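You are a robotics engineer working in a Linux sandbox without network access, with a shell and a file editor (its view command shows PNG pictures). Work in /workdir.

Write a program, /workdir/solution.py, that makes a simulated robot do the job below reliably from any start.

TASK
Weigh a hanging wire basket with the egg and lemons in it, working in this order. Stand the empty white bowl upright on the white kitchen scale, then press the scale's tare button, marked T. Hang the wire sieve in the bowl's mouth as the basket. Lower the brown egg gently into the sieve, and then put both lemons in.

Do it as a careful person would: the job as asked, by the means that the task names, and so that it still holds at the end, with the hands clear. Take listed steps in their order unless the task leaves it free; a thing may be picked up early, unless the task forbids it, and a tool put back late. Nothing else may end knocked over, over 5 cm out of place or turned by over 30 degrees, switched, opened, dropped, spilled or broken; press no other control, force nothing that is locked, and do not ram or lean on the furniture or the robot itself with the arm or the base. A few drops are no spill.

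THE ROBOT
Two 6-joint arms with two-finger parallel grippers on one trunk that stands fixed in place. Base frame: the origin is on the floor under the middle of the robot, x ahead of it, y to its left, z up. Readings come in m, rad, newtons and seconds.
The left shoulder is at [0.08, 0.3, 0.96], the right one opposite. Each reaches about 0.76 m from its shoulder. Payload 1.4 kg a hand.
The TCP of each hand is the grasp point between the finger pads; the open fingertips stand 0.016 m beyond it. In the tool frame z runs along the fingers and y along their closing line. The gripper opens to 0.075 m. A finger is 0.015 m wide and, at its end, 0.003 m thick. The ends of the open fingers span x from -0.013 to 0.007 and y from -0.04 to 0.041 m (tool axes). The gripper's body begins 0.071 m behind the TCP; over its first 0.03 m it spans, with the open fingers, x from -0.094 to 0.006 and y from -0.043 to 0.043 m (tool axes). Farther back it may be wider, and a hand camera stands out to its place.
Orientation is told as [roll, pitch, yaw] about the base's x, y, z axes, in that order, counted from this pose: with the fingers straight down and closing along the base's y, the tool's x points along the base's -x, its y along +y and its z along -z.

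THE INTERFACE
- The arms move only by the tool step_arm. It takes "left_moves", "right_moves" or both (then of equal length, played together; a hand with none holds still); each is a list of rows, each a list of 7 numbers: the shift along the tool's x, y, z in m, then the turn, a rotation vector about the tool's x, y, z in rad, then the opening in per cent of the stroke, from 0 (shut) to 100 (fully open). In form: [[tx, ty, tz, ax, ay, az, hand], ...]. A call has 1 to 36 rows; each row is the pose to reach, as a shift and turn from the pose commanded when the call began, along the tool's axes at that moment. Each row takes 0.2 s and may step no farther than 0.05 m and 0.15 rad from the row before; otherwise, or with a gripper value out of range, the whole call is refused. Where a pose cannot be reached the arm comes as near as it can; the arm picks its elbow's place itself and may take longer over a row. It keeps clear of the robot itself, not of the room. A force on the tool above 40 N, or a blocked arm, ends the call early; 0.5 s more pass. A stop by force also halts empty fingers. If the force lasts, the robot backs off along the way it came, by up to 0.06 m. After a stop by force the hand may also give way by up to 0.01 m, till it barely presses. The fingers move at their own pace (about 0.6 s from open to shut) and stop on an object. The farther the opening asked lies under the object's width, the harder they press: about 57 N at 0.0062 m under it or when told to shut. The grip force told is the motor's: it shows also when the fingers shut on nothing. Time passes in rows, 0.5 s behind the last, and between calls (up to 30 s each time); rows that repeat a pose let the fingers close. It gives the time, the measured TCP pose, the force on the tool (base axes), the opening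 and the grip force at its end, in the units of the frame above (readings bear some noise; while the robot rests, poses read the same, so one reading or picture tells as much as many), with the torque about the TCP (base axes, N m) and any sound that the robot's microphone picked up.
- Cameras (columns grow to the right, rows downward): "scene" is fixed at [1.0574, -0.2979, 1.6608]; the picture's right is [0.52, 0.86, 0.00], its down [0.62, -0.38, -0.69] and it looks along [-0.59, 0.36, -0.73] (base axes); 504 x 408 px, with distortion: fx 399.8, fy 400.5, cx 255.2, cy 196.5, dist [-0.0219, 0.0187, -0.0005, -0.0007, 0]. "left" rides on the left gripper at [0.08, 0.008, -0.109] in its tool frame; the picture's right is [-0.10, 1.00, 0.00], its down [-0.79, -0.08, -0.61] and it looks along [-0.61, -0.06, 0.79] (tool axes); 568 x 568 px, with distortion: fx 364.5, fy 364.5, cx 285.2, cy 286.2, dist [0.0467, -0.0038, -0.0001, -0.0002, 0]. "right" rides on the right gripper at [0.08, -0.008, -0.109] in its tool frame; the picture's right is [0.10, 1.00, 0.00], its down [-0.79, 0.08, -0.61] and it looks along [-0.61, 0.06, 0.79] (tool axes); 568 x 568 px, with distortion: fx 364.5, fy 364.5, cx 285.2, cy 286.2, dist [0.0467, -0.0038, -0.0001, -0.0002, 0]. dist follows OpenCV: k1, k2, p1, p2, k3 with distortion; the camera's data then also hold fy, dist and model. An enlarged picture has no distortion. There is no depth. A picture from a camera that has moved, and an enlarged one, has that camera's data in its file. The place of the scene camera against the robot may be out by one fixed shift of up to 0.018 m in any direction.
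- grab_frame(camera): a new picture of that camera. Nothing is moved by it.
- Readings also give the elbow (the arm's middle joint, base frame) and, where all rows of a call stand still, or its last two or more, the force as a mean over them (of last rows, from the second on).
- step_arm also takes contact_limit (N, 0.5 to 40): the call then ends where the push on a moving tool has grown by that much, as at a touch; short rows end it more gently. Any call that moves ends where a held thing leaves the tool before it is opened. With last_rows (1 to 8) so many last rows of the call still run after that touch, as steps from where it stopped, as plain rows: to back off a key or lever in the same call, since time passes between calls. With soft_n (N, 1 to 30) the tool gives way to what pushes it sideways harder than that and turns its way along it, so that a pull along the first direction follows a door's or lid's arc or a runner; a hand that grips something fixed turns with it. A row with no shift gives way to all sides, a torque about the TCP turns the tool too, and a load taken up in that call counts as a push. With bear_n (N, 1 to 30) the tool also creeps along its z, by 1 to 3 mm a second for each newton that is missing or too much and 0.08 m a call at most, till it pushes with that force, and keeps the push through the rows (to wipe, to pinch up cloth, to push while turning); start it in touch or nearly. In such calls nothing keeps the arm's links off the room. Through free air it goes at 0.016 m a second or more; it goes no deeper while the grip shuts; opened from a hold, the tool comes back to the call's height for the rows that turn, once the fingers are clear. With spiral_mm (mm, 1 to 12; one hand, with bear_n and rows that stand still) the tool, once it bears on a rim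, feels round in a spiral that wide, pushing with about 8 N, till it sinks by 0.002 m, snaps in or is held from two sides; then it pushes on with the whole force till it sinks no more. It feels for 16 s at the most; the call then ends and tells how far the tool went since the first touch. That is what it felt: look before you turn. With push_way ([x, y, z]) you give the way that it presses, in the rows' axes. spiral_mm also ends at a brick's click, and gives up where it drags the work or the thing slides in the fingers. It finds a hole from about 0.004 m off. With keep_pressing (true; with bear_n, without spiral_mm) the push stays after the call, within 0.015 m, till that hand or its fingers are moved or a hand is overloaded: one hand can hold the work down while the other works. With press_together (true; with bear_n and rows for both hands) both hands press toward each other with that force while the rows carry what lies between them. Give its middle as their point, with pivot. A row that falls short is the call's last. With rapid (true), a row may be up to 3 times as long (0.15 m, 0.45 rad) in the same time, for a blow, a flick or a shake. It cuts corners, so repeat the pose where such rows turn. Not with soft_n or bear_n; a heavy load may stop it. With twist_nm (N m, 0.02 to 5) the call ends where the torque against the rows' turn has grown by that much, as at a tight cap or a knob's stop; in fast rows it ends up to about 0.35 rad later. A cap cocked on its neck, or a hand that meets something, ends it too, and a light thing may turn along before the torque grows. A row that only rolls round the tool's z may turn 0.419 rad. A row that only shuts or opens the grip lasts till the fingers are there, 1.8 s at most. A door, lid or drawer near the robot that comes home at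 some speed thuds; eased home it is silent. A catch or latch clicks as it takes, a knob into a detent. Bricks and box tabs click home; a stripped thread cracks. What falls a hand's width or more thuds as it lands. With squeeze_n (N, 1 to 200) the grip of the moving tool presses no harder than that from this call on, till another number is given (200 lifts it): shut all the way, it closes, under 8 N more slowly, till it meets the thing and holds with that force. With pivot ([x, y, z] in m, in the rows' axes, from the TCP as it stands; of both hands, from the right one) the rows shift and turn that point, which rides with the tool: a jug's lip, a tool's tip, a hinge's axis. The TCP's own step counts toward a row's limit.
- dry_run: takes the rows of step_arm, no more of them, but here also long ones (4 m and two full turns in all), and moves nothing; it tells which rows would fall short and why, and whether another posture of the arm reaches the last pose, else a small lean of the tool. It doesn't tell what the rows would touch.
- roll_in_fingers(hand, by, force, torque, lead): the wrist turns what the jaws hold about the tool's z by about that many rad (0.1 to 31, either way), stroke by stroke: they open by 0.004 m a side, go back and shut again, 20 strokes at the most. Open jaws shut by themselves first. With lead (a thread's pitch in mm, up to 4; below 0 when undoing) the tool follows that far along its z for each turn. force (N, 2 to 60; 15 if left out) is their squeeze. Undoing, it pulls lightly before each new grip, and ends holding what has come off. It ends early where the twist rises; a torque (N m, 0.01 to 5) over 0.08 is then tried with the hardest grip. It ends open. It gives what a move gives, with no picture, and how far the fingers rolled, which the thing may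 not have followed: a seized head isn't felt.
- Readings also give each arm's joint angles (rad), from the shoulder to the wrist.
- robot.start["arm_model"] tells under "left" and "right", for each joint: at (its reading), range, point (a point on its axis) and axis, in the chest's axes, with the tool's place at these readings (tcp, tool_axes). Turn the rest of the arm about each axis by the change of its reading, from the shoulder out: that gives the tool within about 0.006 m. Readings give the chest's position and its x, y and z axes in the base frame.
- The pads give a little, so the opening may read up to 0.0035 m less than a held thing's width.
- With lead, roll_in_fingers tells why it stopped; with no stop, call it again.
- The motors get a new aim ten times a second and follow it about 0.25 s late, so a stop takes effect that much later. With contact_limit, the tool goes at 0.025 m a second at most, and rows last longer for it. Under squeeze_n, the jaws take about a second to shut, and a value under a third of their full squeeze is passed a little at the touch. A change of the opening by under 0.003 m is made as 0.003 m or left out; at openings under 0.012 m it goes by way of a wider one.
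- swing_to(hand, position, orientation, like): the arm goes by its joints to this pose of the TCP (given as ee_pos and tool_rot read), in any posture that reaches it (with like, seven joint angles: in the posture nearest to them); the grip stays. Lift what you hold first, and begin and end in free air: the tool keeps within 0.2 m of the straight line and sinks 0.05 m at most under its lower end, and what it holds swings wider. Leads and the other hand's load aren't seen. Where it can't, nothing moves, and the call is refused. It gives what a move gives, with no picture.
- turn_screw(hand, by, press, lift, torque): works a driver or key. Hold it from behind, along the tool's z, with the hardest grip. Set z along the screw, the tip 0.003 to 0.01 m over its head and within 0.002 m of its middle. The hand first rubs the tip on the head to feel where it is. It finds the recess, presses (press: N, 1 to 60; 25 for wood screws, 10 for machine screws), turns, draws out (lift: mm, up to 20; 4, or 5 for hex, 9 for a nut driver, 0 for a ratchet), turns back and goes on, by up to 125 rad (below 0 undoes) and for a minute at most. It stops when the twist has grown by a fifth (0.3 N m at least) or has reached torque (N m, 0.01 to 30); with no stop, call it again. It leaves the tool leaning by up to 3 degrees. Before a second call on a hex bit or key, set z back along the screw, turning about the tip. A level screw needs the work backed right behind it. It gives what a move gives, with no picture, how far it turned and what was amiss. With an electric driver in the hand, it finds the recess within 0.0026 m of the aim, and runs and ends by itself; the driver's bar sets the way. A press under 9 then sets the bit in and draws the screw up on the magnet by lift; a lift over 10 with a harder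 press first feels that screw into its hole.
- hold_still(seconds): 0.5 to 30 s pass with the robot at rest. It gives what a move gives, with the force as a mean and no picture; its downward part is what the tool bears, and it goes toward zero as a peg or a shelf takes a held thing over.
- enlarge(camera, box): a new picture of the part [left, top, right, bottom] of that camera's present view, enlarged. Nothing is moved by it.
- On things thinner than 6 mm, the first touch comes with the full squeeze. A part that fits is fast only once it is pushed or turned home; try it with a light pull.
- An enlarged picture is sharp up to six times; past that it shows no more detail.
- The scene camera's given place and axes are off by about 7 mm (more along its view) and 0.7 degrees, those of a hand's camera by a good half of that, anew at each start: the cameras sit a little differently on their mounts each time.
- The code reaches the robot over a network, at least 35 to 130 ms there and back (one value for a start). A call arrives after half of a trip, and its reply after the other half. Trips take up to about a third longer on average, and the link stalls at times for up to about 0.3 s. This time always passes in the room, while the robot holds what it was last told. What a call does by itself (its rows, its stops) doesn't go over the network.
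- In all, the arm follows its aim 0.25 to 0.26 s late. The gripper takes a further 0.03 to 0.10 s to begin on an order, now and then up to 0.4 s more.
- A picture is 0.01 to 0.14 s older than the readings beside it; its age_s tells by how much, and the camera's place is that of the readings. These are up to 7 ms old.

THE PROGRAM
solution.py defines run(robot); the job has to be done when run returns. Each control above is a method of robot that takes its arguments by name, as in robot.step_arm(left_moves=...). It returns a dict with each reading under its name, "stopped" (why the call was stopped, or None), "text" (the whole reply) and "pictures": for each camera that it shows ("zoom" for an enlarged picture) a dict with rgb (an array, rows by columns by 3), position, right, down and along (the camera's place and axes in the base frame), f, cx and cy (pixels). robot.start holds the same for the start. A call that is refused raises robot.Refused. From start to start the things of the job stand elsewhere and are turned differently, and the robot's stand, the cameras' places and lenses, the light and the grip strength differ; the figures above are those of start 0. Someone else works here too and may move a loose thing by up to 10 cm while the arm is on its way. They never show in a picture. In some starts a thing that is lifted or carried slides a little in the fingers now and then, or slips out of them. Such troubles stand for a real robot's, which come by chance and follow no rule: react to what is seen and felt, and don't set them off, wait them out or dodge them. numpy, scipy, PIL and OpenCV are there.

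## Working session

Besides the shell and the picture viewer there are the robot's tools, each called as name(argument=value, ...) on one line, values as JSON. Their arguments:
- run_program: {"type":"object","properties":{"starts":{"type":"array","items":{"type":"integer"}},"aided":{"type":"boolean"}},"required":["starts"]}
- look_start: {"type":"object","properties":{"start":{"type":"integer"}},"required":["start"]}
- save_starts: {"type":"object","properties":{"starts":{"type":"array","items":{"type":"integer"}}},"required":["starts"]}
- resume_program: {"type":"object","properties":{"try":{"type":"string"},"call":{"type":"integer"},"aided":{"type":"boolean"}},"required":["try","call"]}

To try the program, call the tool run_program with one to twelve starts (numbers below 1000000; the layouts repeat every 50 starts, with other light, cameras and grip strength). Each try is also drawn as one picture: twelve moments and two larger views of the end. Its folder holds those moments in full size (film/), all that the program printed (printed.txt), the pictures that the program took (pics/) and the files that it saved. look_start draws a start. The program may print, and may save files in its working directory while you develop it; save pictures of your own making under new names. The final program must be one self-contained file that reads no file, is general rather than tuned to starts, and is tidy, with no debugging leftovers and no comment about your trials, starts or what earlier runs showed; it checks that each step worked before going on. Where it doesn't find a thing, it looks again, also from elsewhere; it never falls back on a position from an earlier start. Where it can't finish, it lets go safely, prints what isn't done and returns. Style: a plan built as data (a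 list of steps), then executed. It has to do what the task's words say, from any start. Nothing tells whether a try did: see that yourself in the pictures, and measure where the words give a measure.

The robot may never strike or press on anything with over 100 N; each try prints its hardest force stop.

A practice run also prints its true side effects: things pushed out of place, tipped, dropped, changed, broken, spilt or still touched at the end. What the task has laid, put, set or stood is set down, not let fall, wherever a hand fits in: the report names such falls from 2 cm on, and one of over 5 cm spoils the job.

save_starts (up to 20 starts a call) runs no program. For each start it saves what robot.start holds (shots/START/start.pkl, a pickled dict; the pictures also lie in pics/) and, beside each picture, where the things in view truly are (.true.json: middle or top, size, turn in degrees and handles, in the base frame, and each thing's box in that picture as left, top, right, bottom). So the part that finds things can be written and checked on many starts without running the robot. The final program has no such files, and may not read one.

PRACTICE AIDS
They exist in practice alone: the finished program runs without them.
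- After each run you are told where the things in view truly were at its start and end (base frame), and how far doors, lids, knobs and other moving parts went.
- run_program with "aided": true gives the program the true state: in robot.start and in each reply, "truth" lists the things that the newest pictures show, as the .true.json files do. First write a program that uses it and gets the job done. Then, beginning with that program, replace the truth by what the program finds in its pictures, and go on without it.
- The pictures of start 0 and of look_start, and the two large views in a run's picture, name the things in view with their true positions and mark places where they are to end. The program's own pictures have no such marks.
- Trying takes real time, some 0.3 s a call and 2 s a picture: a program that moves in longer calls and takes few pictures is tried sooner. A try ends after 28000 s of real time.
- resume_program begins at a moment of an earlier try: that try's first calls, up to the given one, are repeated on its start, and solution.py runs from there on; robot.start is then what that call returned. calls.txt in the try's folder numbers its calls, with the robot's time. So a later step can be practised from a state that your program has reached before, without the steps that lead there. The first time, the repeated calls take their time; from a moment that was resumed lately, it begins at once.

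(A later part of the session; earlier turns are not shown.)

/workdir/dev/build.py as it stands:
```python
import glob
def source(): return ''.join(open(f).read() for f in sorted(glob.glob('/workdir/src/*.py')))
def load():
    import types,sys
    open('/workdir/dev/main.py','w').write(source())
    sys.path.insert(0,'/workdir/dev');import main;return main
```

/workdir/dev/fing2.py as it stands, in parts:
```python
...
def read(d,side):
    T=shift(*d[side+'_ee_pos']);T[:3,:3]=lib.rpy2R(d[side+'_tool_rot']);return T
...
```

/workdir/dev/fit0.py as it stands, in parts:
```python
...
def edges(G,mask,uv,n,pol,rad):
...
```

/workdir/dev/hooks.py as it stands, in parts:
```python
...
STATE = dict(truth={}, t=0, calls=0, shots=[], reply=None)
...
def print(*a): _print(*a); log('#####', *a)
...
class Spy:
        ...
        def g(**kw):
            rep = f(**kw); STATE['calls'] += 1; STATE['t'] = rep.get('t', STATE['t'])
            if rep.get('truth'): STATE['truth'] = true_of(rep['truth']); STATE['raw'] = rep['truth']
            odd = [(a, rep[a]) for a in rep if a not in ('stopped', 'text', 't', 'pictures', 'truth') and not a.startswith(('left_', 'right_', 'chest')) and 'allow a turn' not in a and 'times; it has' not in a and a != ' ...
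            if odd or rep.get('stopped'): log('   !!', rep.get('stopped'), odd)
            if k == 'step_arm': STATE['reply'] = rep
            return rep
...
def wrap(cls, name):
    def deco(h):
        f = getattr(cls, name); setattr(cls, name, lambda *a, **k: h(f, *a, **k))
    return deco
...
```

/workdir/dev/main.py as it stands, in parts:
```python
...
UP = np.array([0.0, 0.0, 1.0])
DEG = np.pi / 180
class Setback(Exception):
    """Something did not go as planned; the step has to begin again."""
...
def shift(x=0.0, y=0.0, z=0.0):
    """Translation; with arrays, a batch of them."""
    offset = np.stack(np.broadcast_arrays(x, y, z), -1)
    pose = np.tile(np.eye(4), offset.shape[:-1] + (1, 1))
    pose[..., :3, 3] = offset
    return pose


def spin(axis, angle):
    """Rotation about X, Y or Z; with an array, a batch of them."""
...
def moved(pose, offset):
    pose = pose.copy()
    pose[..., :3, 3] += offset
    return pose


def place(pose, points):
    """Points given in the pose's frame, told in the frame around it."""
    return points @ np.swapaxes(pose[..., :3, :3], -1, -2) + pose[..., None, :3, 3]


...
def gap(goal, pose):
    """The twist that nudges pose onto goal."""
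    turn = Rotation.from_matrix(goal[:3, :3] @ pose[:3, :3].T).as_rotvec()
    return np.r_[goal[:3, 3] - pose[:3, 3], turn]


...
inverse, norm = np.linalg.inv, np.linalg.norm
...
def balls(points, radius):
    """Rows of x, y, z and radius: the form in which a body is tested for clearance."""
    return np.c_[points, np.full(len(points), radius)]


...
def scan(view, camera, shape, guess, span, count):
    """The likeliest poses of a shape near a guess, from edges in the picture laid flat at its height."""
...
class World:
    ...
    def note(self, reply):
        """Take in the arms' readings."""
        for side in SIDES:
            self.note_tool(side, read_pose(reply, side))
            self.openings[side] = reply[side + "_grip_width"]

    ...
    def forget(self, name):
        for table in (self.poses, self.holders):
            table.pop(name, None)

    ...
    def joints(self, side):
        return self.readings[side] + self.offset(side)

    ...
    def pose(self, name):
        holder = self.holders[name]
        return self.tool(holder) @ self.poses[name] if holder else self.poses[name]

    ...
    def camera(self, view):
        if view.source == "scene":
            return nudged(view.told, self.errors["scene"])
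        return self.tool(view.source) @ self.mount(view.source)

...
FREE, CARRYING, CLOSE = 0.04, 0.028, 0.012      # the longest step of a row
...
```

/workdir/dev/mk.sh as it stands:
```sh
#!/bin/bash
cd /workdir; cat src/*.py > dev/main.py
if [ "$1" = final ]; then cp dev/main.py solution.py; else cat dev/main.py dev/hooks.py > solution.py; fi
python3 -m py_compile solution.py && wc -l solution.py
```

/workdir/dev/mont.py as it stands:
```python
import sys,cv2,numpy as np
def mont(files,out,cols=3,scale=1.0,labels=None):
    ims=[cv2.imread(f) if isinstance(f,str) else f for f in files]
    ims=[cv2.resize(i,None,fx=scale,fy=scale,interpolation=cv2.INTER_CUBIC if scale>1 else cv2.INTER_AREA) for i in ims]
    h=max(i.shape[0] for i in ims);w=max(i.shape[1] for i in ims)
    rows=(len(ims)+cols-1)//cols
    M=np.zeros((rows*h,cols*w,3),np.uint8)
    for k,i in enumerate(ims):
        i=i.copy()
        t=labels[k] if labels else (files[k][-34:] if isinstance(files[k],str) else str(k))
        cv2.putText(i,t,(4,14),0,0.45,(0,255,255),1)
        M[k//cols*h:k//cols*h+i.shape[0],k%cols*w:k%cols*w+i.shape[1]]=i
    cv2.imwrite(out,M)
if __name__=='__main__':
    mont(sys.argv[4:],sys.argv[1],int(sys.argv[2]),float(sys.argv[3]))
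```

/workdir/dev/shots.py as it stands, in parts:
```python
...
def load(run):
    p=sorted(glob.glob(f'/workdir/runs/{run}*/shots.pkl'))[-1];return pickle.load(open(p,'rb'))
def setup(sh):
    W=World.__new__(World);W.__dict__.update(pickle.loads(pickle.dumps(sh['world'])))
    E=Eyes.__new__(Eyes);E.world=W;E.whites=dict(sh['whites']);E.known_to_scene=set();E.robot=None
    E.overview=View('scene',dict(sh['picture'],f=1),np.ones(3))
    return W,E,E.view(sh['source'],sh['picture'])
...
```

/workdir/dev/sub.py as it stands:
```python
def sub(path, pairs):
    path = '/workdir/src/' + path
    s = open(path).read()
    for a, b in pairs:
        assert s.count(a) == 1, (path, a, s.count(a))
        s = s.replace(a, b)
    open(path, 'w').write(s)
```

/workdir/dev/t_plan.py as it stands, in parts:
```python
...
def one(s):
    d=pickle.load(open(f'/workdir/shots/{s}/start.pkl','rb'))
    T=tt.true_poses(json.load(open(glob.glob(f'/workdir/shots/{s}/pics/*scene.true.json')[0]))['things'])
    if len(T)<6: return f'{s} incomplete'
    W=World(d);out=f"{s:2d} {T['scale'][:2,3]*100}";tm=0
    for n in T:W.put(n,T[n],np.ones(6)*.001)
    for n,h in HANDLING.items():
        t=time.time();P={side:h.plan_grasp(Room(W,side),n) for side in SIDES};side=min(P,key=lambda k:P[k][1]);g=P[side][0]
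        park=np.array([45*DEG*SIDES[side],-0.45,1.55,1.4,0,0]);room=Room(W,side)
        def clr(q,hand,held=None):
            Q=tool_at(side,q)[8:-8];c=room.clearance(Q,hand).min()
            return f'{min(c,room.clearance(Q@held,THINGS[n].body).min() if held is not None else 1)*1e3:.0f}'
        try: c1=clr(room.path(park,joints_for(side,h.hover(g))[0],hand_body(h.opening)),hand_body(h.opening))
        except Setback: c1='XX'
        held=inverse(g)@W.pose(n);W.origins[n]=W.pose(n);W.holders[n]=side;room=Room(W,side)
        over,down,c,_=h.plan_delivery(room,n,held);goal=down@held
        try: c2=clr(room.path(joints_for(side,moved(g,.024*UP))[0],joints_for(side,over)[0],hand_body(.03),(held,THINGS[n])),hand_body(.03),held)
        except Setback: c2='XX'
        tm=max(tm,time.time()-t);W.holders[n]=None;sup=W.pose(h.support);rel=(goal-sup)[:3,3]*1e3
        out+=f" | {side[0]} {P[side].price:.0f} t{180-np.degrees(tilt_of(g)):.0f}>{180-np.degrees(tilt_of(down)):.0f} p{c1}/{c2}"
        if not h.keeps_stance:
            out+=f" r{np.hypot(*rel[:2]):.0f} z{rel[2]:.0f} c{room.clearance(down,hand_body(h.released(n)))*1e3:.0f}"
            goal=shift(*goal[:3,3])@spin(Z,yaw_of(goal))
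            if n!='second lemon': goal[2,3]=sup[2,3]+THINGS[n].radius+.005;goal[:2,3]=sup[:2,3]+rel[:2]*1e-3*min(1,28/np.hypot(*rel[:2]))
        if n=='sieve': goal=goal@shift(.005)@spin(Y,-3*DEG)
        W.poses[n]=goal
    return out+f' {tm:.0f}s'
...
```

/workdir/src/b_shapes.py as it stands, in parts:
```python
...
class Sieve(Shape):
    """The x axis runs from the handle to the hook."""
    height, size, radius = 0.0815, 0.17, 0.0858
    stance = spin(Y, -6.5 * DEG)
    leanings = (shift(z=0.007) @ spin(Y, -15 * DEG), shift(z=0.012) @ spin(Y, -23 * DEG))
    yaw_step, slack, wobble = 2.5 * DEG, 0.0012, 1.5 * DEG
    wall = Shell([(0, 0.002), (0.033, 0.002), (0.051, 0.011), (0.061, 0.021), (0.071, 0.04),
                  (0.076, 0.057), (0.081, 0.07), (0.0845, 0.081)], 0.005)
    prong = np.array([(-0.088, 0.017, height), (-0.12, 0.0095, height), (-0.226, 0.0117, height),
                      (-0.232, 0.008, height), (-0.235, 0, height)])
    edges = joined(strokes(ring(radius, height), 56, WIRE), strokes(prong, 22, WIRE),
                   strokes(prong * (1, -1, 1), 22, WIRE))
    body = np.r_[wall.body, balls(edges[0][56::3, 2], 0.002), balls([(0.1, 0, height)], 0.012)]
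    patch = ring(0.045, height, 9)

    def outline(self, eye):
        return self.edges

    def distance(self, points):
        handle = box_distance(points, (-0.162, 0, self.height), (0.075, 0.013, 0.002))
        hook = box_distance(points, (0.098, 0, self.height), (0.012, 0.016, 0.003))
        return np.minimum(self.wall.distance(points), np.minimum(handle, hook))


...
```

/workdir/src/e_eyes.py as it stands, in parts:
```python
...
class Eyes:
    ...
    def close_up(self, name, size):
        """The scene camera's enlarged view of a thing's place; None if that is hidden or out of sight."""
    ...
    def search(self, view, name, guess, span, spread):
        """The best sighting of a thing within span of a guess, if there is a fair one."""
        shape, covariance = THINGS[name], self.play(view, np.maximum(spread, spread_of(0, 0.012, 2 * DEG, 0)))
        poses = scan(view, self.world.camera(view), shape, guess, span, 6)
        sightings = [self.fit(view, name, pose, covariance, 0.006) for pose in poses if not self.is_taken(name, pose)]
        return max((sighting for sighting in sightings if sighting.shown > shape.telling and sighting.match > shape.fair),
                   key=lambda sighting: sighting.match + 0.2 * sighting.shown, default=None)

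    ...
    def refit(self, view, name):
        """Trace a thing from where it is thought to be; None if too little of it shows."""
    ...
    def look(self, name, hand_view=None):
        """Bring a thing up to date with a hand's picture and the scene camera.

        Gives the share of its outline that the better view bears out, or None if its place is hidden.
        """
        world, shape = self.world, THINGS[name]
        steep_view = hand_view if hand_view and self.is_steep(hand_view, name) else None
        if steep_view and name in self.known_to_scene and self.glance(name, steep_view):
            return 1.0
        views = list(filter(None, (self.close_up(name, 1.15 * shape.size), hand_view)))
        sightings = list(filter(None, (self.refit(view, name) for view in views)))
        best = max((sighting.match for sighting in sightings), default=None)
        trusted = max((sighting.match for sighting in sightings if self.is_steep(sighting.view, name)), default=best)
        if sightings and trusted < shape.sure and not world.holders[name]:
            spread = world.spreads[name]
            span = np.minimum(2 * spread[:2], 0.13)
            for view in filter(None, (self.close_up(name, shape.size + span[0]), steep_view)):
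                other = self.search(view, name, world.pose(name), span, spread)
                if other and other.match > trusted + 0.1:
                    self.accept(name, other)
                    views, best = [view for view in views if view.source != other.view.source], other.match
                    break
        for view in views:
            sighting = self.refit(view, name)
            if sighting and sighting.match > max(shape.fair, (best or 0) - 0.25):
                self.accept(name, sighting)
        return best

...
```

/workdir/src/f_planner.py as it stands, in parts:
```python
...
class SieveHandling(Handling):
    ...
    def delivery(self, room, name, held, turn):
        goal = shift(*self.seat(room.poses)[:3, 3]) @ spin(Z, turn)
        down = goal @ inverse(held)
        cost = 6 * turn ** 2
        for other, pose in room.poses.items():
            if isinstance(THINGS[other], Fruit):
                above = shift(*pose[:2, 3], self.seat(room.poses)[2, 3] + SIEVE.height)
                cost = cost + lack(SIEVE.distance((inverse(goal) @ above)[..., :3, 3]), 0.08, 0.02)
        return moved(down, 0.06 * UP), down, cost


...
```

```bash
cd /workdir; grep -n "" runs/013_start11/log.txt | awk -F'[][]' '{n=$2+0; if(n>=88 && n<=125) print}' | cut -c1-250; cd dev; python3 shots.py 013_start11 3 0.8 $(python3 -c "
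from shots import *
print(*[s['call'] for s in load('013_start11') if 98<=s['call']<=116][:9])")
```

```text
93:[ 88 146.5]   slide right by [ 21.4   0.4 -27.5] 0deg -> off [ 0.7  0.3 -0.2] 0.6 F [-0.7  0.6  2.7] w 65.5 g 0.0
94:[ 90 146.5] look sieve 0.9 [s90:0.88/0.85/2.0 s90:0.88/0.86/2.0 r89:0.71/0.90/0.9] at [ 617.7 -234.6  899.8] yaw 0 tilt 6.4 err [-0.4  4.1  1.2]
95:[ 91 148.2]   slide right by [ 13.6  -0.4 -18.1] 1deg -> off [-1.5 -0.1 -1.7] 0.5 F [0.  0.7 2.2] w 65.5 g 0.0
96:[ 92 149.2]   slide right by [ 9.3  0.4 -7.5] 0deg -> off [-1.7 -0.7 -3.2] 0.6 F [-0.3  0.5  1.4] w 65.5 g 0.0
97:[ 93 150.1]   slide right by [1.7 0.7 3.2] 1deg -> off [ 0.6  0.1 -1.6] 0.2 F [0.8 0.  0.2] w 65.5 g 0.0
98:[ 94 151.0]   slide right by [-0.6 -0.1  1.6] 0deg -> off [ 0.6  0.2 -1.5] 0.2 F [-1.5  0.4 -1. ] w 65.5 g 0.0
99:[ 95 151.8]   slide right by [-0.6 -0.2  1.5] 0deg -> off [ 0.6 -0.1 -1.5] 0.1 F [-0.6  0.2 -1.2] w 65.5 g 0.1
100:[ 97 151.8] look sieve 0.88 [s97:0.79/0.81/1.8 r96:0.68/0.87/0.8 r96:0.68/0.88/1.0] at [ 617.8 -234.2  899.8] yaw 0 tilt 6.3 err [-0.2  4.5  1.2]
101:[ 98 155.0]   fingers right 0 F [2.7 0.5 0.5] w 25.5 g 50.4 moved [-0.8  0.1 -0.6]
102:[ 99 156.4]   slide right by [ 0.  0. 30.] 0deg -> off [ -7.4  -0.9 -12.1] 2.9 F [-0.4 -0.2 -3.5] w 25.5 g 50.2
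103:[100 157.5]   slide right by [ 7.4  0.9 12.1] 3deg -> off [-2.9 -0.1 -3. ] 1.0 F [ 1.8  1.1 -2.3] w 25.5 g 49.7
104:[102 157.5] look sieve 0.94 [s102:0.63/0.65/1.3 s102:0.63/0.90/2.6 r101:0.30/0.30/0.8 r101:0.31/0.94/1.5 r101:0.31/0.97/1.3] at [ 603.6 -234.2  902.2] yaw 1 tilt 4.8 err [2.6 4.7 3.4] held [-56.3   1.6 154.6] [   0.2 -136.6    0.9]
105:[102 157.5] plan delivery sieve 0.0 tilt 43 rel [ 0.  0. 36.]
106:[103 165.0]   travel right to [ 379.8  -42.4 1088.2] tilt 43 off [-1.5 -2.6  6.2] 2.4 clr 94/46 F [-2.5 -5.1 -6. ] w 25.5 g 50.4
107:[105 165.0] look sieve 0.29 [s105:0.62/0.13/0.6 s105:0.66/0.29/3.9 r104:0.30/0.17/0.8 r104:0.35/0.29/0.9] at [ 528.4  -42.8 1026.7] yaw 1 tilt 2.4 err [14.7  2.4 32.6] held [-56.3   1.6 154.6] [   0.2 -136.6    0.9]
108:[106 165.0] look bowl 0.84 [s106:0.63/0.84/0.7 r104:0.93/0.66/1.7 r104:0.93/0.68/1.9] at [526.9 -42.4 918.7] yaw -19 tilt 0.1 err [-2.1  3.6  0.7]
109:[106 165.0] plan delivery sieve 0.0 tilt 43 rel [ 0.  0. 36.]
110:[107 167.2]   slide right by [ 0.8  1.1 -4.2] 2deg -> off [1.4 0.9 5.6] 1.2 F [-3.8 -5.7 -5.2] w 25.5 g 50.2
111:[108 168.1]   slide right by [-1.4 -0.9 -5.6] 1deg -> off [ 2.6 -0.2  5.1] 1.3 F [0.5 2.1 3. ] w 25.5 g 50.3
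112:[109 169.9]   slide right by [ -2.6   0.2 -47.1] 1deg -> off [4.1 2.  2.2] 1.1 F [2.5 4.2 3.1] w 25.5 g 50.2
113:[111 169.9] look sieve 0.85 [s111:0.65/0.85/1.6 s111:0.65/0.85/1.7 r110:0.34/0.35/0.4 r110:0.28/0.93/1.5 r110:0.27/0.89/1.4 r110:0.29/0.86/1.8] at [522.1 -41.4 960.3] yaw -0 tilt 6.4 err [2.  1.9 2.3] held [-37.6   2.6 160. ] [   0.2 -129.5    1.
114:[112 171.7]   slide right by [ -4.   -0.4 -20.4] 6deg -> off [ 1.   1.3 -1.1] 1.2 F [2.5 3.2 3.9] w 25.5 g 49.9
115:[113 172.6]   slide right by [-1.  -1.3  1.1] 1deg -> off [-0.3  1.2 -2.6] 0.3 F [ 0.7 -1.5 -0.1] w 25.5 g 50.4
116:[114 173.6]   slide right by [-4.9 -0.6 -7.9] 2deg -> off [3.9 0.8 7.1] 1.9 F [3.7 2.  2.5] w 25.5 g 50.2
117:[115 175.9]   fingers right 50 F [1.8 0.1 0.4] w 49.5 g 0.1 moved [-6.2 -3.3 -7.8]
118:[116 177.9]   slide right by [-45.2   1.9  39.4] 0deg -> off [-0.3 -0.5 -6.5] 1.2 F [ 2.3  0.5 -0.7] w 49.5 g 0.0
119:[117 178.8]   slide right by [ 0.   0.  17.7] 0deg -> off [-0.9 -0.4  4.1] 0.7 F [-0.1 -1.3 -0.9] w 49.5 g 0.0
120:[118 180.2]   fingers right 75 F [-0.3 -2.2 -1.7] w 74.9 g 0.1 moved [-0.1  0.1  0.1]
121:[119 187.3]   travel right to [ 442.9  -62.1 1122.7] tilt 30 off [-2.8 -0.2  5.2] 0.9 clr 52/99 F [-1.9 -0.1 -1.2] w 74.9 g 0.1
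122:[121 187.3] look sieve 0.84 [s121:0.78/0.82/0.9 s121:0.77/0.82/0.9 r120:0.76/0.62/0.8 r120:0.73/0.84/1.6 r120:0.75/0.68/1.6 r120:0.74/0.78/3.3] at [531.4 -42.5 958. ] yaw 0 tilt 3.6 err [1.6 3.1 1.6]
123:[121 187.3] release sie d5,6 c-7
124:[121 187.3] ##### lower the egg into the sieve
125:[122 191.2]   travel right to [ 284.8 -381.8 1093.4] tilt 37 off [ 0.1  3.6 -1.3] 1.0 clr 86/99 F [2.5 1.2 1.2] w 74.9 g 0.1
126:[123 191.2] plan delivery egg 11.1 tilt 45 rel [ 15.6 -13.   28.7]
127:[123 191.2] plan grasp egg left 27.4 tilt 37
128:[123 191.2] plan delivery egg 12.8 tilt 38 rel [16.6 14.4 31.1]
129:[123 191.2] plan grasp egg right 16.1 tilt 9
130:[124 201.3]   fingers right 75 F [1.6 0.  0.9] w 74.9 g 0.1 moved [-0.1 -0.1 -0.3]
131:[125 207.3]   travel right to [ 365.5 -201.7  992.3] tilt 9 off [-3.3 -4.1 -0.6] 0.4 clr 39/99 F [-4.  -1.9 -2. ] w 74.9 g 0.0
```

View /workdir/view/a.png

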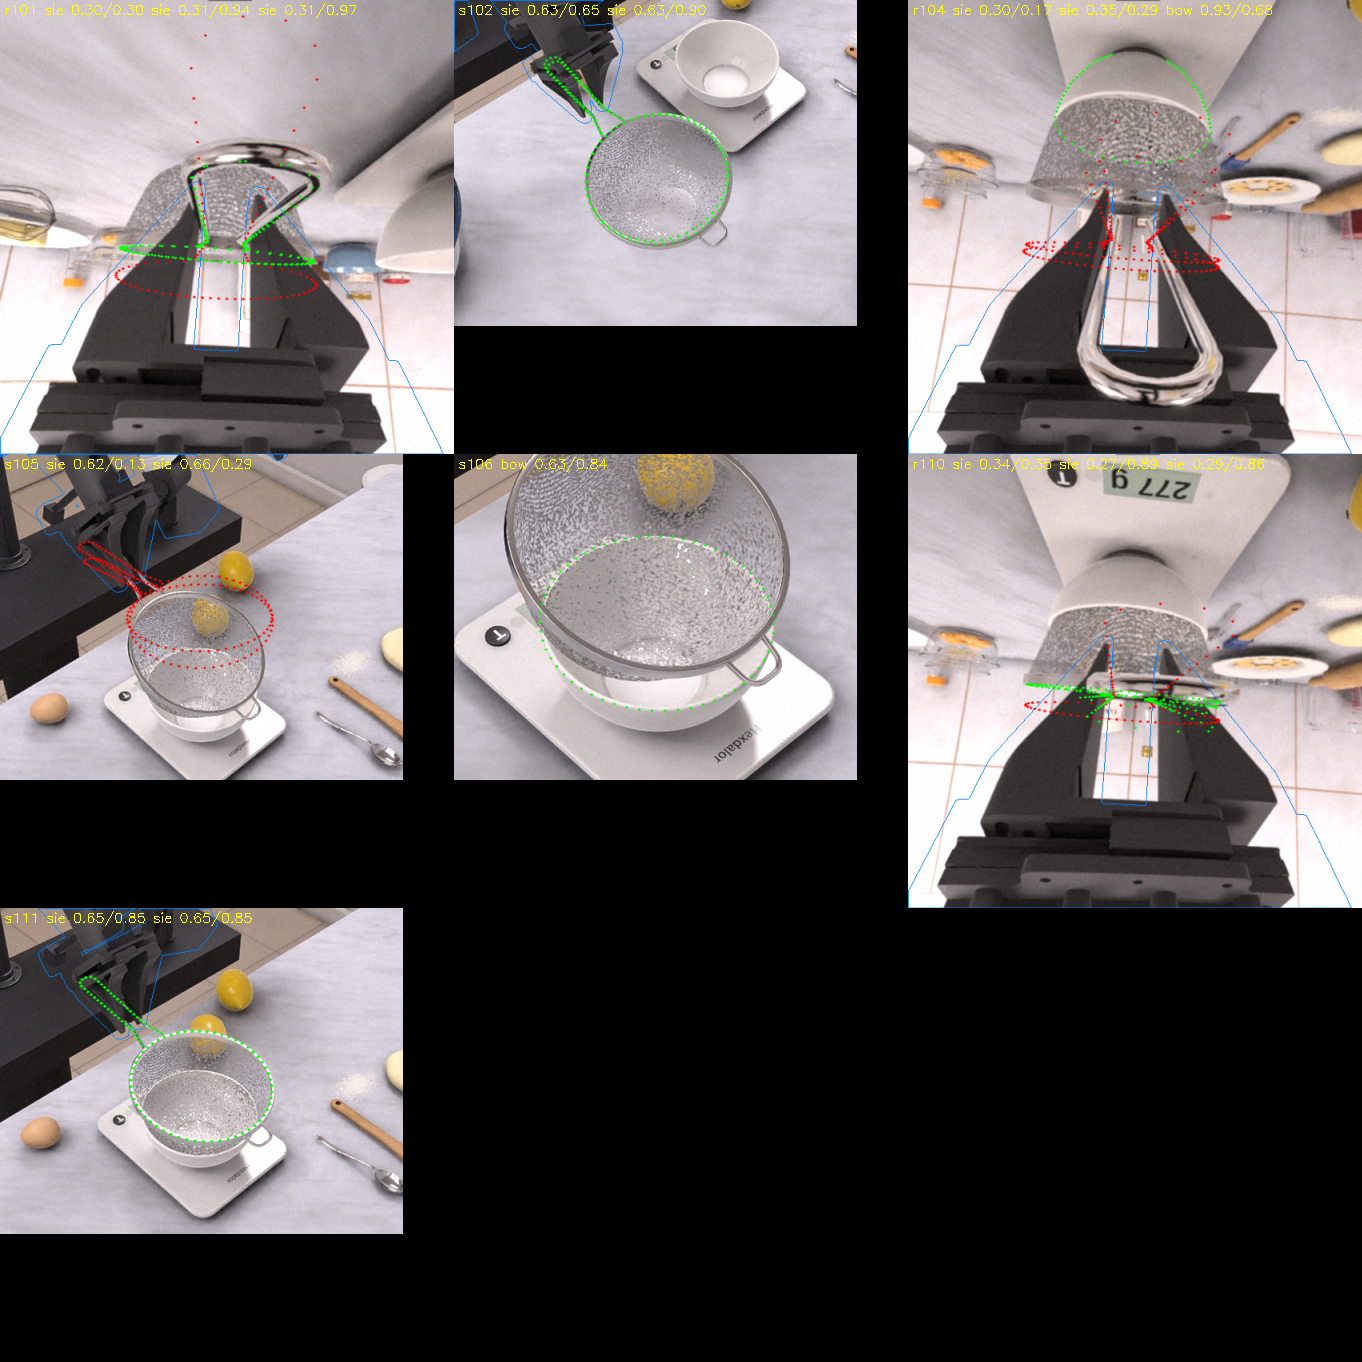

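```bash
cd /workdir; for d in runs/01[123]_start*; do echo -n "$(basename $d) "; grep "plan grasp sieve" $d/log.txt | tail -1 | grep -o "tilt.*" | tr '\n' ' '; grep -B3 -m1 "look sieve.*held" $d/log.txt | grep -o "w [0-9.]* g [0-9.]*" | tail -1 | tr '\n' ' '; grep "look sieve.*held" $d/log.txt | sed -E 's/.*at \[[^]]* ([0-9.]+) *\] yaw.*tilt ([0-9.]+).*held \[(.*)\] \[ *[-0-9.]+ +([-0-9.]+).*/ | z\1 t\2 (\3) \4/' | tr -s ' ' | tr '\n' ' '; echo; done
```

```text
011_start0 tilt 46 w 25.6 g 56.2  | z918.4 t4.3 (-59.7 -5.8 155.5) -139.3  | z1032.6 t2.5 (-59.7 -5.3 156.8) -139.1  | z963.4 t1.1 (-58.6 -4.5 155.3) -139.3 
011_start1 tilt 43 w 25.4 g 53.5  | z930. t6.2 (-69.2 -5. 147.8) -143.7  | z1033.8 t3.7 (-69.9 -10.3 146.4) -144.5  | z974.5 t0.4 (-70.2 -8.7 143.6) -145. 
011_start3 tilt 46 w 25.5 g 51.0  | z920.4 t5.0 (-60.1 -2.1 154.8) -139.6  | z1022.5 t0.8 (-59.8 -0.6 155. ) -139.1  | z960.2 t1.2 (-59.8 -1. 155.7) -139.2 
012_start10 tilt 41 w 25.4 g 54.2  | z926.7 t5.4 (-74.7 -1.4 146.4) -144.9  | z1027. t2.0 (-75.7 -3.4 148.6) -144.8  | z965.7 t1.1 (-74.3 -1.8 147.2) -145. 
012_start2 tilt 40 w 25.2 g 57.3  | z921.8 t4.4 (-77.7 -0.7 144.4) -145.1  | z1033.8 t2.2 (-76.7 0.5 143.6) -144.8  | z965.8 t1.8 (-76.5 2.5 141.9) -144. 
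012_start4 tilt 41 w 25.5 g 50.4  | z919.5 t5.6 (-74.8 1.9 147.4) -145.2  | z1021.6 t1.7 (-70.9 -5.9 151.6) -143.5  | z964.7 t0.6 (-72.6 -4.1 149.6) -143.9 
012_start5 
012_start6 tilt 41 w 25.6 g 50.3  | z927.4 t6.0 (-73.8 -3.3 146.8) -145.1  | z1021.5 t1.8 (-71.6 -6.3 146.2) -145.1  | z966.1 t1.5 (-71.7 -4. 145.9) -145. 
012_start7 tilt 52 w 25.4 g 55.4  | z917.3 t4.8 (-43.9 0.1 161.1) -134.  | z1032.4 t2.6 (-44.3 -0.4 162.2) -134.  | z963.5 t1.5 (-43.5 0.5 161.5) -133.9 
012_start8 
012_start9 tilt 38 w 25.5 g 48.5  | z923.4 t5.7 (-79.1 -4.9 143.6) -147.9  | z1021. t0.8 (-78.4 -5.3 142.3) -147.6  | z963.7 t1.6 (-77.9 -5.9 142.4) -147.5 
013_start11 tilt 40 w 25.5 g 49.7  | z902.2 t4.8 (-56.3 1.6 154.6) -136.6  | z1026.7 t2.4 (-56.3 1.6 154.6) -136.6  | z960.3 t6.4 (-37.6 2.6 160. ) -129.5 
013_start12 tilt 52 w 25.4 g 54.1  | z918.2 t4.5 (-43.5 -1.5 159.9) -133.5  | z1039.4 t3.0 (-44.6 -3. 161.6) -133.7  | z966.9 t1.0 (-43. -1.7 159.9) -133.4 
013_start13 tilt 39 w 25.6 g 57.4  | z920.8 t4.3 (-79.4 2.9 143. ) -146.4  | z1026.2 t2.6 (-80.7 3.4 145.2) -146.8  | z970.3 t0.9 (-80.2 4.8 145. ) -146.6 
013_start14 tilt 42 w 25.4 g 51.2  | z917.7 t4.3 (-77.2 0.2 147.6) -143.9  | z1029.6 t2.6 (-76.2 1. 148.2) -144.  | z964.4 t1.5 (-76. 2.2 147.7) -144.1 
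013_start15 tilt 38 w 25.5 g 58.1  | z919.1 t5.0 (-83. 0.5 144.6) -148.1  | z1028.4 t2.6 (-83.8 -0.5 145. ) -148.1  | z967.9 t1.4 (-82.2 0.8 144.8) -147.9 
013_start16 tilt 49 w 25.4 g 56.0  | z920.7 t4.9 (-53.4 -3. 157.8) -136.8  | z1028.5 t1.9 (-55. -1.1 160. ) -136.7  | z961.6 t0.9 (-55.3 -0.7 160.3) -136.9 
013_start5 tilt 46 w 25.5 g 58.7  | z922.2 t5.2 (-57.8 -3.3 155.6) -139.3  | z1023. t1.8 (-59. -2.8 156.5) -139.4  | z963.3 t1.3 (-58.5 -2.9 156.3) -139.4 
013_start8 tilt 41 w 25.5 g 50.8  | z921. t5.1 (-73. -2.4 147.4) -144.7  | z1026.9 t2.0 (-72.7 -2.7 147.6) -144.6  | z964.9 t1.5 (-71.4 -2.1 147. ) -144.4 
```

```bash
cd /workdir; python3 - <<'E'
exec(open('/workdir/dev/sub.py').read())
sub('e_eyes.py', [('''        """The best sighting of a thing within span of a guess, if there is a fair one."""
''','''        """The best sighting of a thing within span of a guess, if there is a fair one.

        A held thing can only have turned about the fingers' closing line, or sunk between them.
        """
'''),
('''        poses = scan(view, self.world.camera(view), shape, guess, span, 6)
''','''        if self.world.holders.get(name):
            tool = self.world.tool(self.world.holders[name])
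            turned = tool @ spin(Y, np.arange(-42, 43, 6) * DEG) @ inverse(tool) @ guess
            poses = np.r_[turned, moved(turned, -0.01 * UP)]
        else:
            poses = scan(view, self.world.camera(view), shape, guess, span, 6)
'''),
(' and not world.holders[name]:\n',':\n')])
E
dev/mk.sh; cd dev; cat > t_held.py <<'E'
"t_held.py name runs : search a held thing in all logged views"
from shots import *
n=sys.argv[1]
for r in sys.argv[2:]:
    o=[]
    for s in load(r):
        if s['world']['holders'].get(n) and any(f['name']==n for f in s['fits']):
            W,E,v=setup(s);g0=E.refit(v,n);g=E.search(v,n,W.pose(n),None,W.spreads[n]);t=W.tool(W.holders[n])
            x=f"{s['source'][0]}{s['call']} {g0.match if g0 else -1:.2f}>"
            if g: d=gap(inverse(t)@W.camera(v)@g.relative,W.poses[n]);x+=f"{g.match:.2f} {np.degrees(d[4]):.0f}d {norm(d[:3])*1e3:.0f}mm"
            o.append(x)
    print(r,' | '.join(o))
E
python3 t_held.py sieve 013_start{11,5,8,12,13}; python3 t_held.py bowl 013_start{11,5,8,12,13};  python3 t_held.py "second lemon" 013_start{11,8,14,16}; python3 t_held.py egg 013_start{11,8,14,16}
```

```text
1786 solution.py
013_start11 r101 0.94>0.86 17d 49mm | s102 0.90>0.95 11d 19mm | r104 0.24>0.72 23d 72mm | s105 0.29>0.70 20d 58mm | r110 -1.00>0.87 10d 33mm | s111 0.85>0.85 8d 18mm
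013_start5 r121 0.89>0.92 -0d 4mm | s122 0.87>0.85 0d 3mm | r124 0.86>0.86 -0d 1mm | s125 0.95>0.94 -0d 4mm | r129 0.83>0.83 0d 0mm | s130 0.92>0.88 -1d 5mm
013_start8 r117 0.91>0.86 17d 52mm | s118 0.93>0.94 0d 2mm | r120 0.90>0.74 17d 52mm | s121 0.93>0.93 -0d 1mm | r125 0.84>0.65 6d 25mm | s126 0.89>0.86 -0d 2mm
013_start12 r116 0.89>0.76 -0d 5mm | s117 0.85>0.88 1d 2mm | r119 0.95>0.89 0d 2mm | s120 0.91>0.86 -1d 7mm | r124 0.95>0.90 0d 1mm | s125 0.86>0.94 -2d 14mm
013_start13 r103 0.81>0.86 7d 29mm | s104 0.88>0.90 1d 4mm | r106 0.93>0.81 17d 52mm | s107 0.86>0.83 -1d 3mm | r111 0.88>0.73 -0d 8mm | s112 0.89>0.89 0d 2mm
013_start11 l44 0.78>0.85 36d 39mm | s45 0.94>0.94 0d 5mm | l47 0.78>0.96 36d 44mm | s48 1.00>1.00 1d 1mm | l51 0.81>0.96 37d 44mm | s52 0.94>0.96 0d 3mm
013_start5 l58 0.90>0.81 -13d 14mm | s59 0.98>0.96 -1d 6mm | l61 1.00>0.88 -3d 8mm | s62 0.98>0.98 -1d 13mm | l65 0.95>0.84 -3d 8mm | s66 0.96>0.96 -1d 11mm
013_start8 l57 1.00>1.00 -0d 1mm | s58 0.93>0.98 -4d 14mm | l60 0.91>1.00 30d 37mm | s61 0.98>0.98 1d 6mm | l64 0.93>1.00 12d 15mm | s65 0.96>0.94 1d 1mm
013_start12 l54 0.92>0.95 35d 41mm | s55 0.61>0.98 1d 6mm | l57 0.92>1.00 7d 6mm | s58 1.00>1.00 1d 5mm | l63 0.96>1.00 -0d 2mm | s64 1.00>1.00 -0d 2mm
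013_start13 l45 0.94>0.89 -14d 22mm | s46 1.00>1.00 0d 8mm | l48 1.00>1.00 -0d 0mm | s49 0.98>0.98 0d 3mm | l53 0.97>1.00 13d 14mm | s54 0.94>0.94 0d 0mm
013_start11 l200 0.73>0.94 12d 2mm | s201 1.00>1.00 -36d 10mm | l203 0.81>0.81 0d 0mm | s204 1.00>1.00 -1d 2mm | l209 0.56>0.78 24d 2mm | s210 1.00>1.00 -36d 4mm
013_start8 l218 0.69>0.94 18d 6mm | l220 0.50>1.00 30d 5mm | l226 -1.00>
013_start14 l216 0.93>1.00 7d 4mm | l218 0.75>0.88 36d 6mm | l224 0.62>0.75 42d 5mm
013_start16 l226 0.67>0.94 18d 7mm | l228 0.53>0.94 18d 4mm | l235 0.12>0.88 -6d 9mm
013_start11 r137 0.88>1.00 12d 3mm | r139 0.94>1.00 6d 1mm | r143 0.83>1.00 6d 1mm
013_start8 r152 0.88>1.00 12d 2mm | r154 0.82>0.94 6d 1mm | s155 1.00> | r160 -1.00>
013_start14 r151 1.00>1.00 0d 1mm | s152 -1.00> | r154 1.00>1.00 1d 1mm | s155 -1.00> | r159 -1.00> | s160 -1.00>
013_start16 r152 0.88>1.00 12d 1mm | s153 -1.00> | r155 0.88>1.00 10d 0mm | s156 1.00>1.00 -6d 3mm | r160 -1.00> | s161 1.00>1.00 -1d 1mm
```

```bash
cd /workdir; python3 - <<'E'
exec(open('/workdir/dev/sub.py').read())
sub('b_shapes.py', [('''    body = np.r_[wall.body, balls(edges[0][56::3, 2], 0.002), balls([(0.1, 0, height)], 0.012)]
''','''    droop = shift(-0.14, 0, height) @ spin(Y, 25 * DEG) @ shift(0.14, 0, -height)   # if it turns in the fingers
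    body = np.r_[wall.body, balls(edges[0][56::3, 2], 0.002), balls([(0.1, 0, height)], 0.012),
                 balls(place(droop, wall.body[::2, :3]), 0.0025)]
''')])
sub('f_planner.py', [('return moved(down, 0.06 * UP), down, cost','return moved(down, 0.11 * UP), down, cost')])
sub('e_eyes.py', [('''(self.close_up(name, shape.size + span[0]), steep_view)):''','''(self.close_up(name, shape.size + span[0]), not world.holders[name] and steep_view)):''')])
E
dev/mk.sh; ls shots | tr '\n' ' '; cd dev; sed 's/        W.poses\[n\]=goal/        W.poses[n]=goal\n        if n=="sieve": break/' t_plan.py > t_plan2.py; timeout 560 python3 t_plan2.py 0 1 3 4 5 7 9 10 13 15 16 17 18 19
```

```text
1788 solution.py
0 1 10 11 12 13 14 15 16 17 18 19 2 3 4 5 6 7 8 9  0 [56.  1.] | l 8 t32>32 p56/48 | r 5 t55>49 p38/3 17s
 1 [51.  1.] | l 4 t27>27 p55/39 | r 4 t51>45 p42/14 18s
 3 [61.  1.] | l 30 t42>42 p58/48 | r 7 t55>49 p40/8 16s
 4 [61. -9.] | l 31 t56>56 p56/46 | r 6 t50>44 p40/19 16s
 5 [61. -4.] | l 30 t48>48 p55/50 | r 6 t54>48 p41/20 16s
 7 [61.  1.] | l 30 t42>42 p58/38 | r 6 t59>53 p39/13 17s
 9 [61. -9.] | l 31 t56>56 p56/50 | r 6 t48>41 p42/42 17s
10 [51. -4.] | l 4 t29>29 p55/48 | r 4 t48>41 p42/11 16s
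13 [51. -9.] | l 5 t38>38 p55/39 | r 4 t45>39 p45/0 18s
15 [56. -9.] | l 9 t47>47 p53/39 | r 5 t46>40 p41/45 18s
16 [61.  1.] | l 29 t42>42 p54/45 | r 7 t57>51 p41/30 15s
17 [61.  1.] | l 29 t42>42 p55/46 | r 7 t60>53 p42/58 15s
18 [61.  1.] | l 30 t42>42 p58/49 | r 7 t56>50 p39/21 15s
19 [56. -4.] | l 8 t39>39 p53/41 | r 5 t51>44 p44/2 14s
```

```bash
cd /workdir; cat > dev/faults.py <<'E'
"faults.py layout=name:phase:share ... : write the dev hook that forces a drop"
import sys,json,glob
T={}
for a in sys.argv[1:]:
    s,f=a.split('=');n,p,x=f.split(':')
    th=json.load(open(glob.glob(f'/workdir/shots/{int(s)%50}/pics/*scene.true.json')[0]))['things']
    key=round(sum(t['centre'][0]+3*t['centre'][1] for t in th if t['name']=='lemon'),3)
    T[key]=({'l1':'first lemon','l2':'second lemon'}.get(n,n),p,float(x))
open('/workdir/dev/fault_hook.py','w').write('FAULTS = %r\n'%T+'''
@wrap(Arm, 'follow')
def _(f, s, way, pace):
    if 'fault' not in STATE:
        key = sum(l[0] + 3 * l[1] for l in STATE['truth'].get('lemons', []))
        STATE['fault'] = next((v for k, v in FAULTS.items() if abs(k - key) < .0025), None)
    F = STATE['fault']
    if not F or s.load != F[0] or (F[1] == 'carry') != (pace == CARRYING and len(way) > 20): return f(s, way, pace)
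    STATE['fault'] = None
    f(s, way[:max(int(F[2] * len(way)), 2)], pace)
    if F[1] == 'lift': f(s, np.array([s.world.joints(s.side), way[-1]]), pace)
    print('FORCED DROP', F, s.world.pose(s.load)[:3, 3] * 1e3)
    w = min(s.world.openings[s.side] + .012, .075) / .075 * 100
    rep = s.robot.step_arm(**{s.side + '_moves': [[0] * 6 + [w]] * 4})
    rep = s.robot.step_arm(**{s.side + '_moves': [[0] * 6 + [0]] * 4})
    s.world.note(rep); s.world.forget(s.load)
    raise Setback('left the tool (forced)')
''' if T else '')
print(T)
E
sed -i 's#cat dev/main.py dev/hooks.py >#cat dev/main.py dev/hooks.py dev/fault_hook.py >#' dev/mk.sh
python3 dev/faults.py 0=bowl:lift:1 1=bowl:carry:0.5 3=sieve:lift:1 17=sieve:carry:0.3 18=egg:lift:1 19=l1:carry:0.35 2=l2:lift:1 4=l2:carry:0.8; dev/mk.sh
```

```text
{2.491: ('bowl', 'lift', 1.0), 2.042: ('bowl', 'carry', 0.5), 1.782: ('sieve', 'lift', 1.0), 2.508: ('sieve', 'carry', 0.3), 1.771: ('egg', 'lift', 1.0), 1.99: ('first lemon', 'carry', 0.35), 1.874: ('second lemon', 'lift', 1.0), 1.91: ('second lemon', 'carry', 0.8)}
1806 solution.py
```

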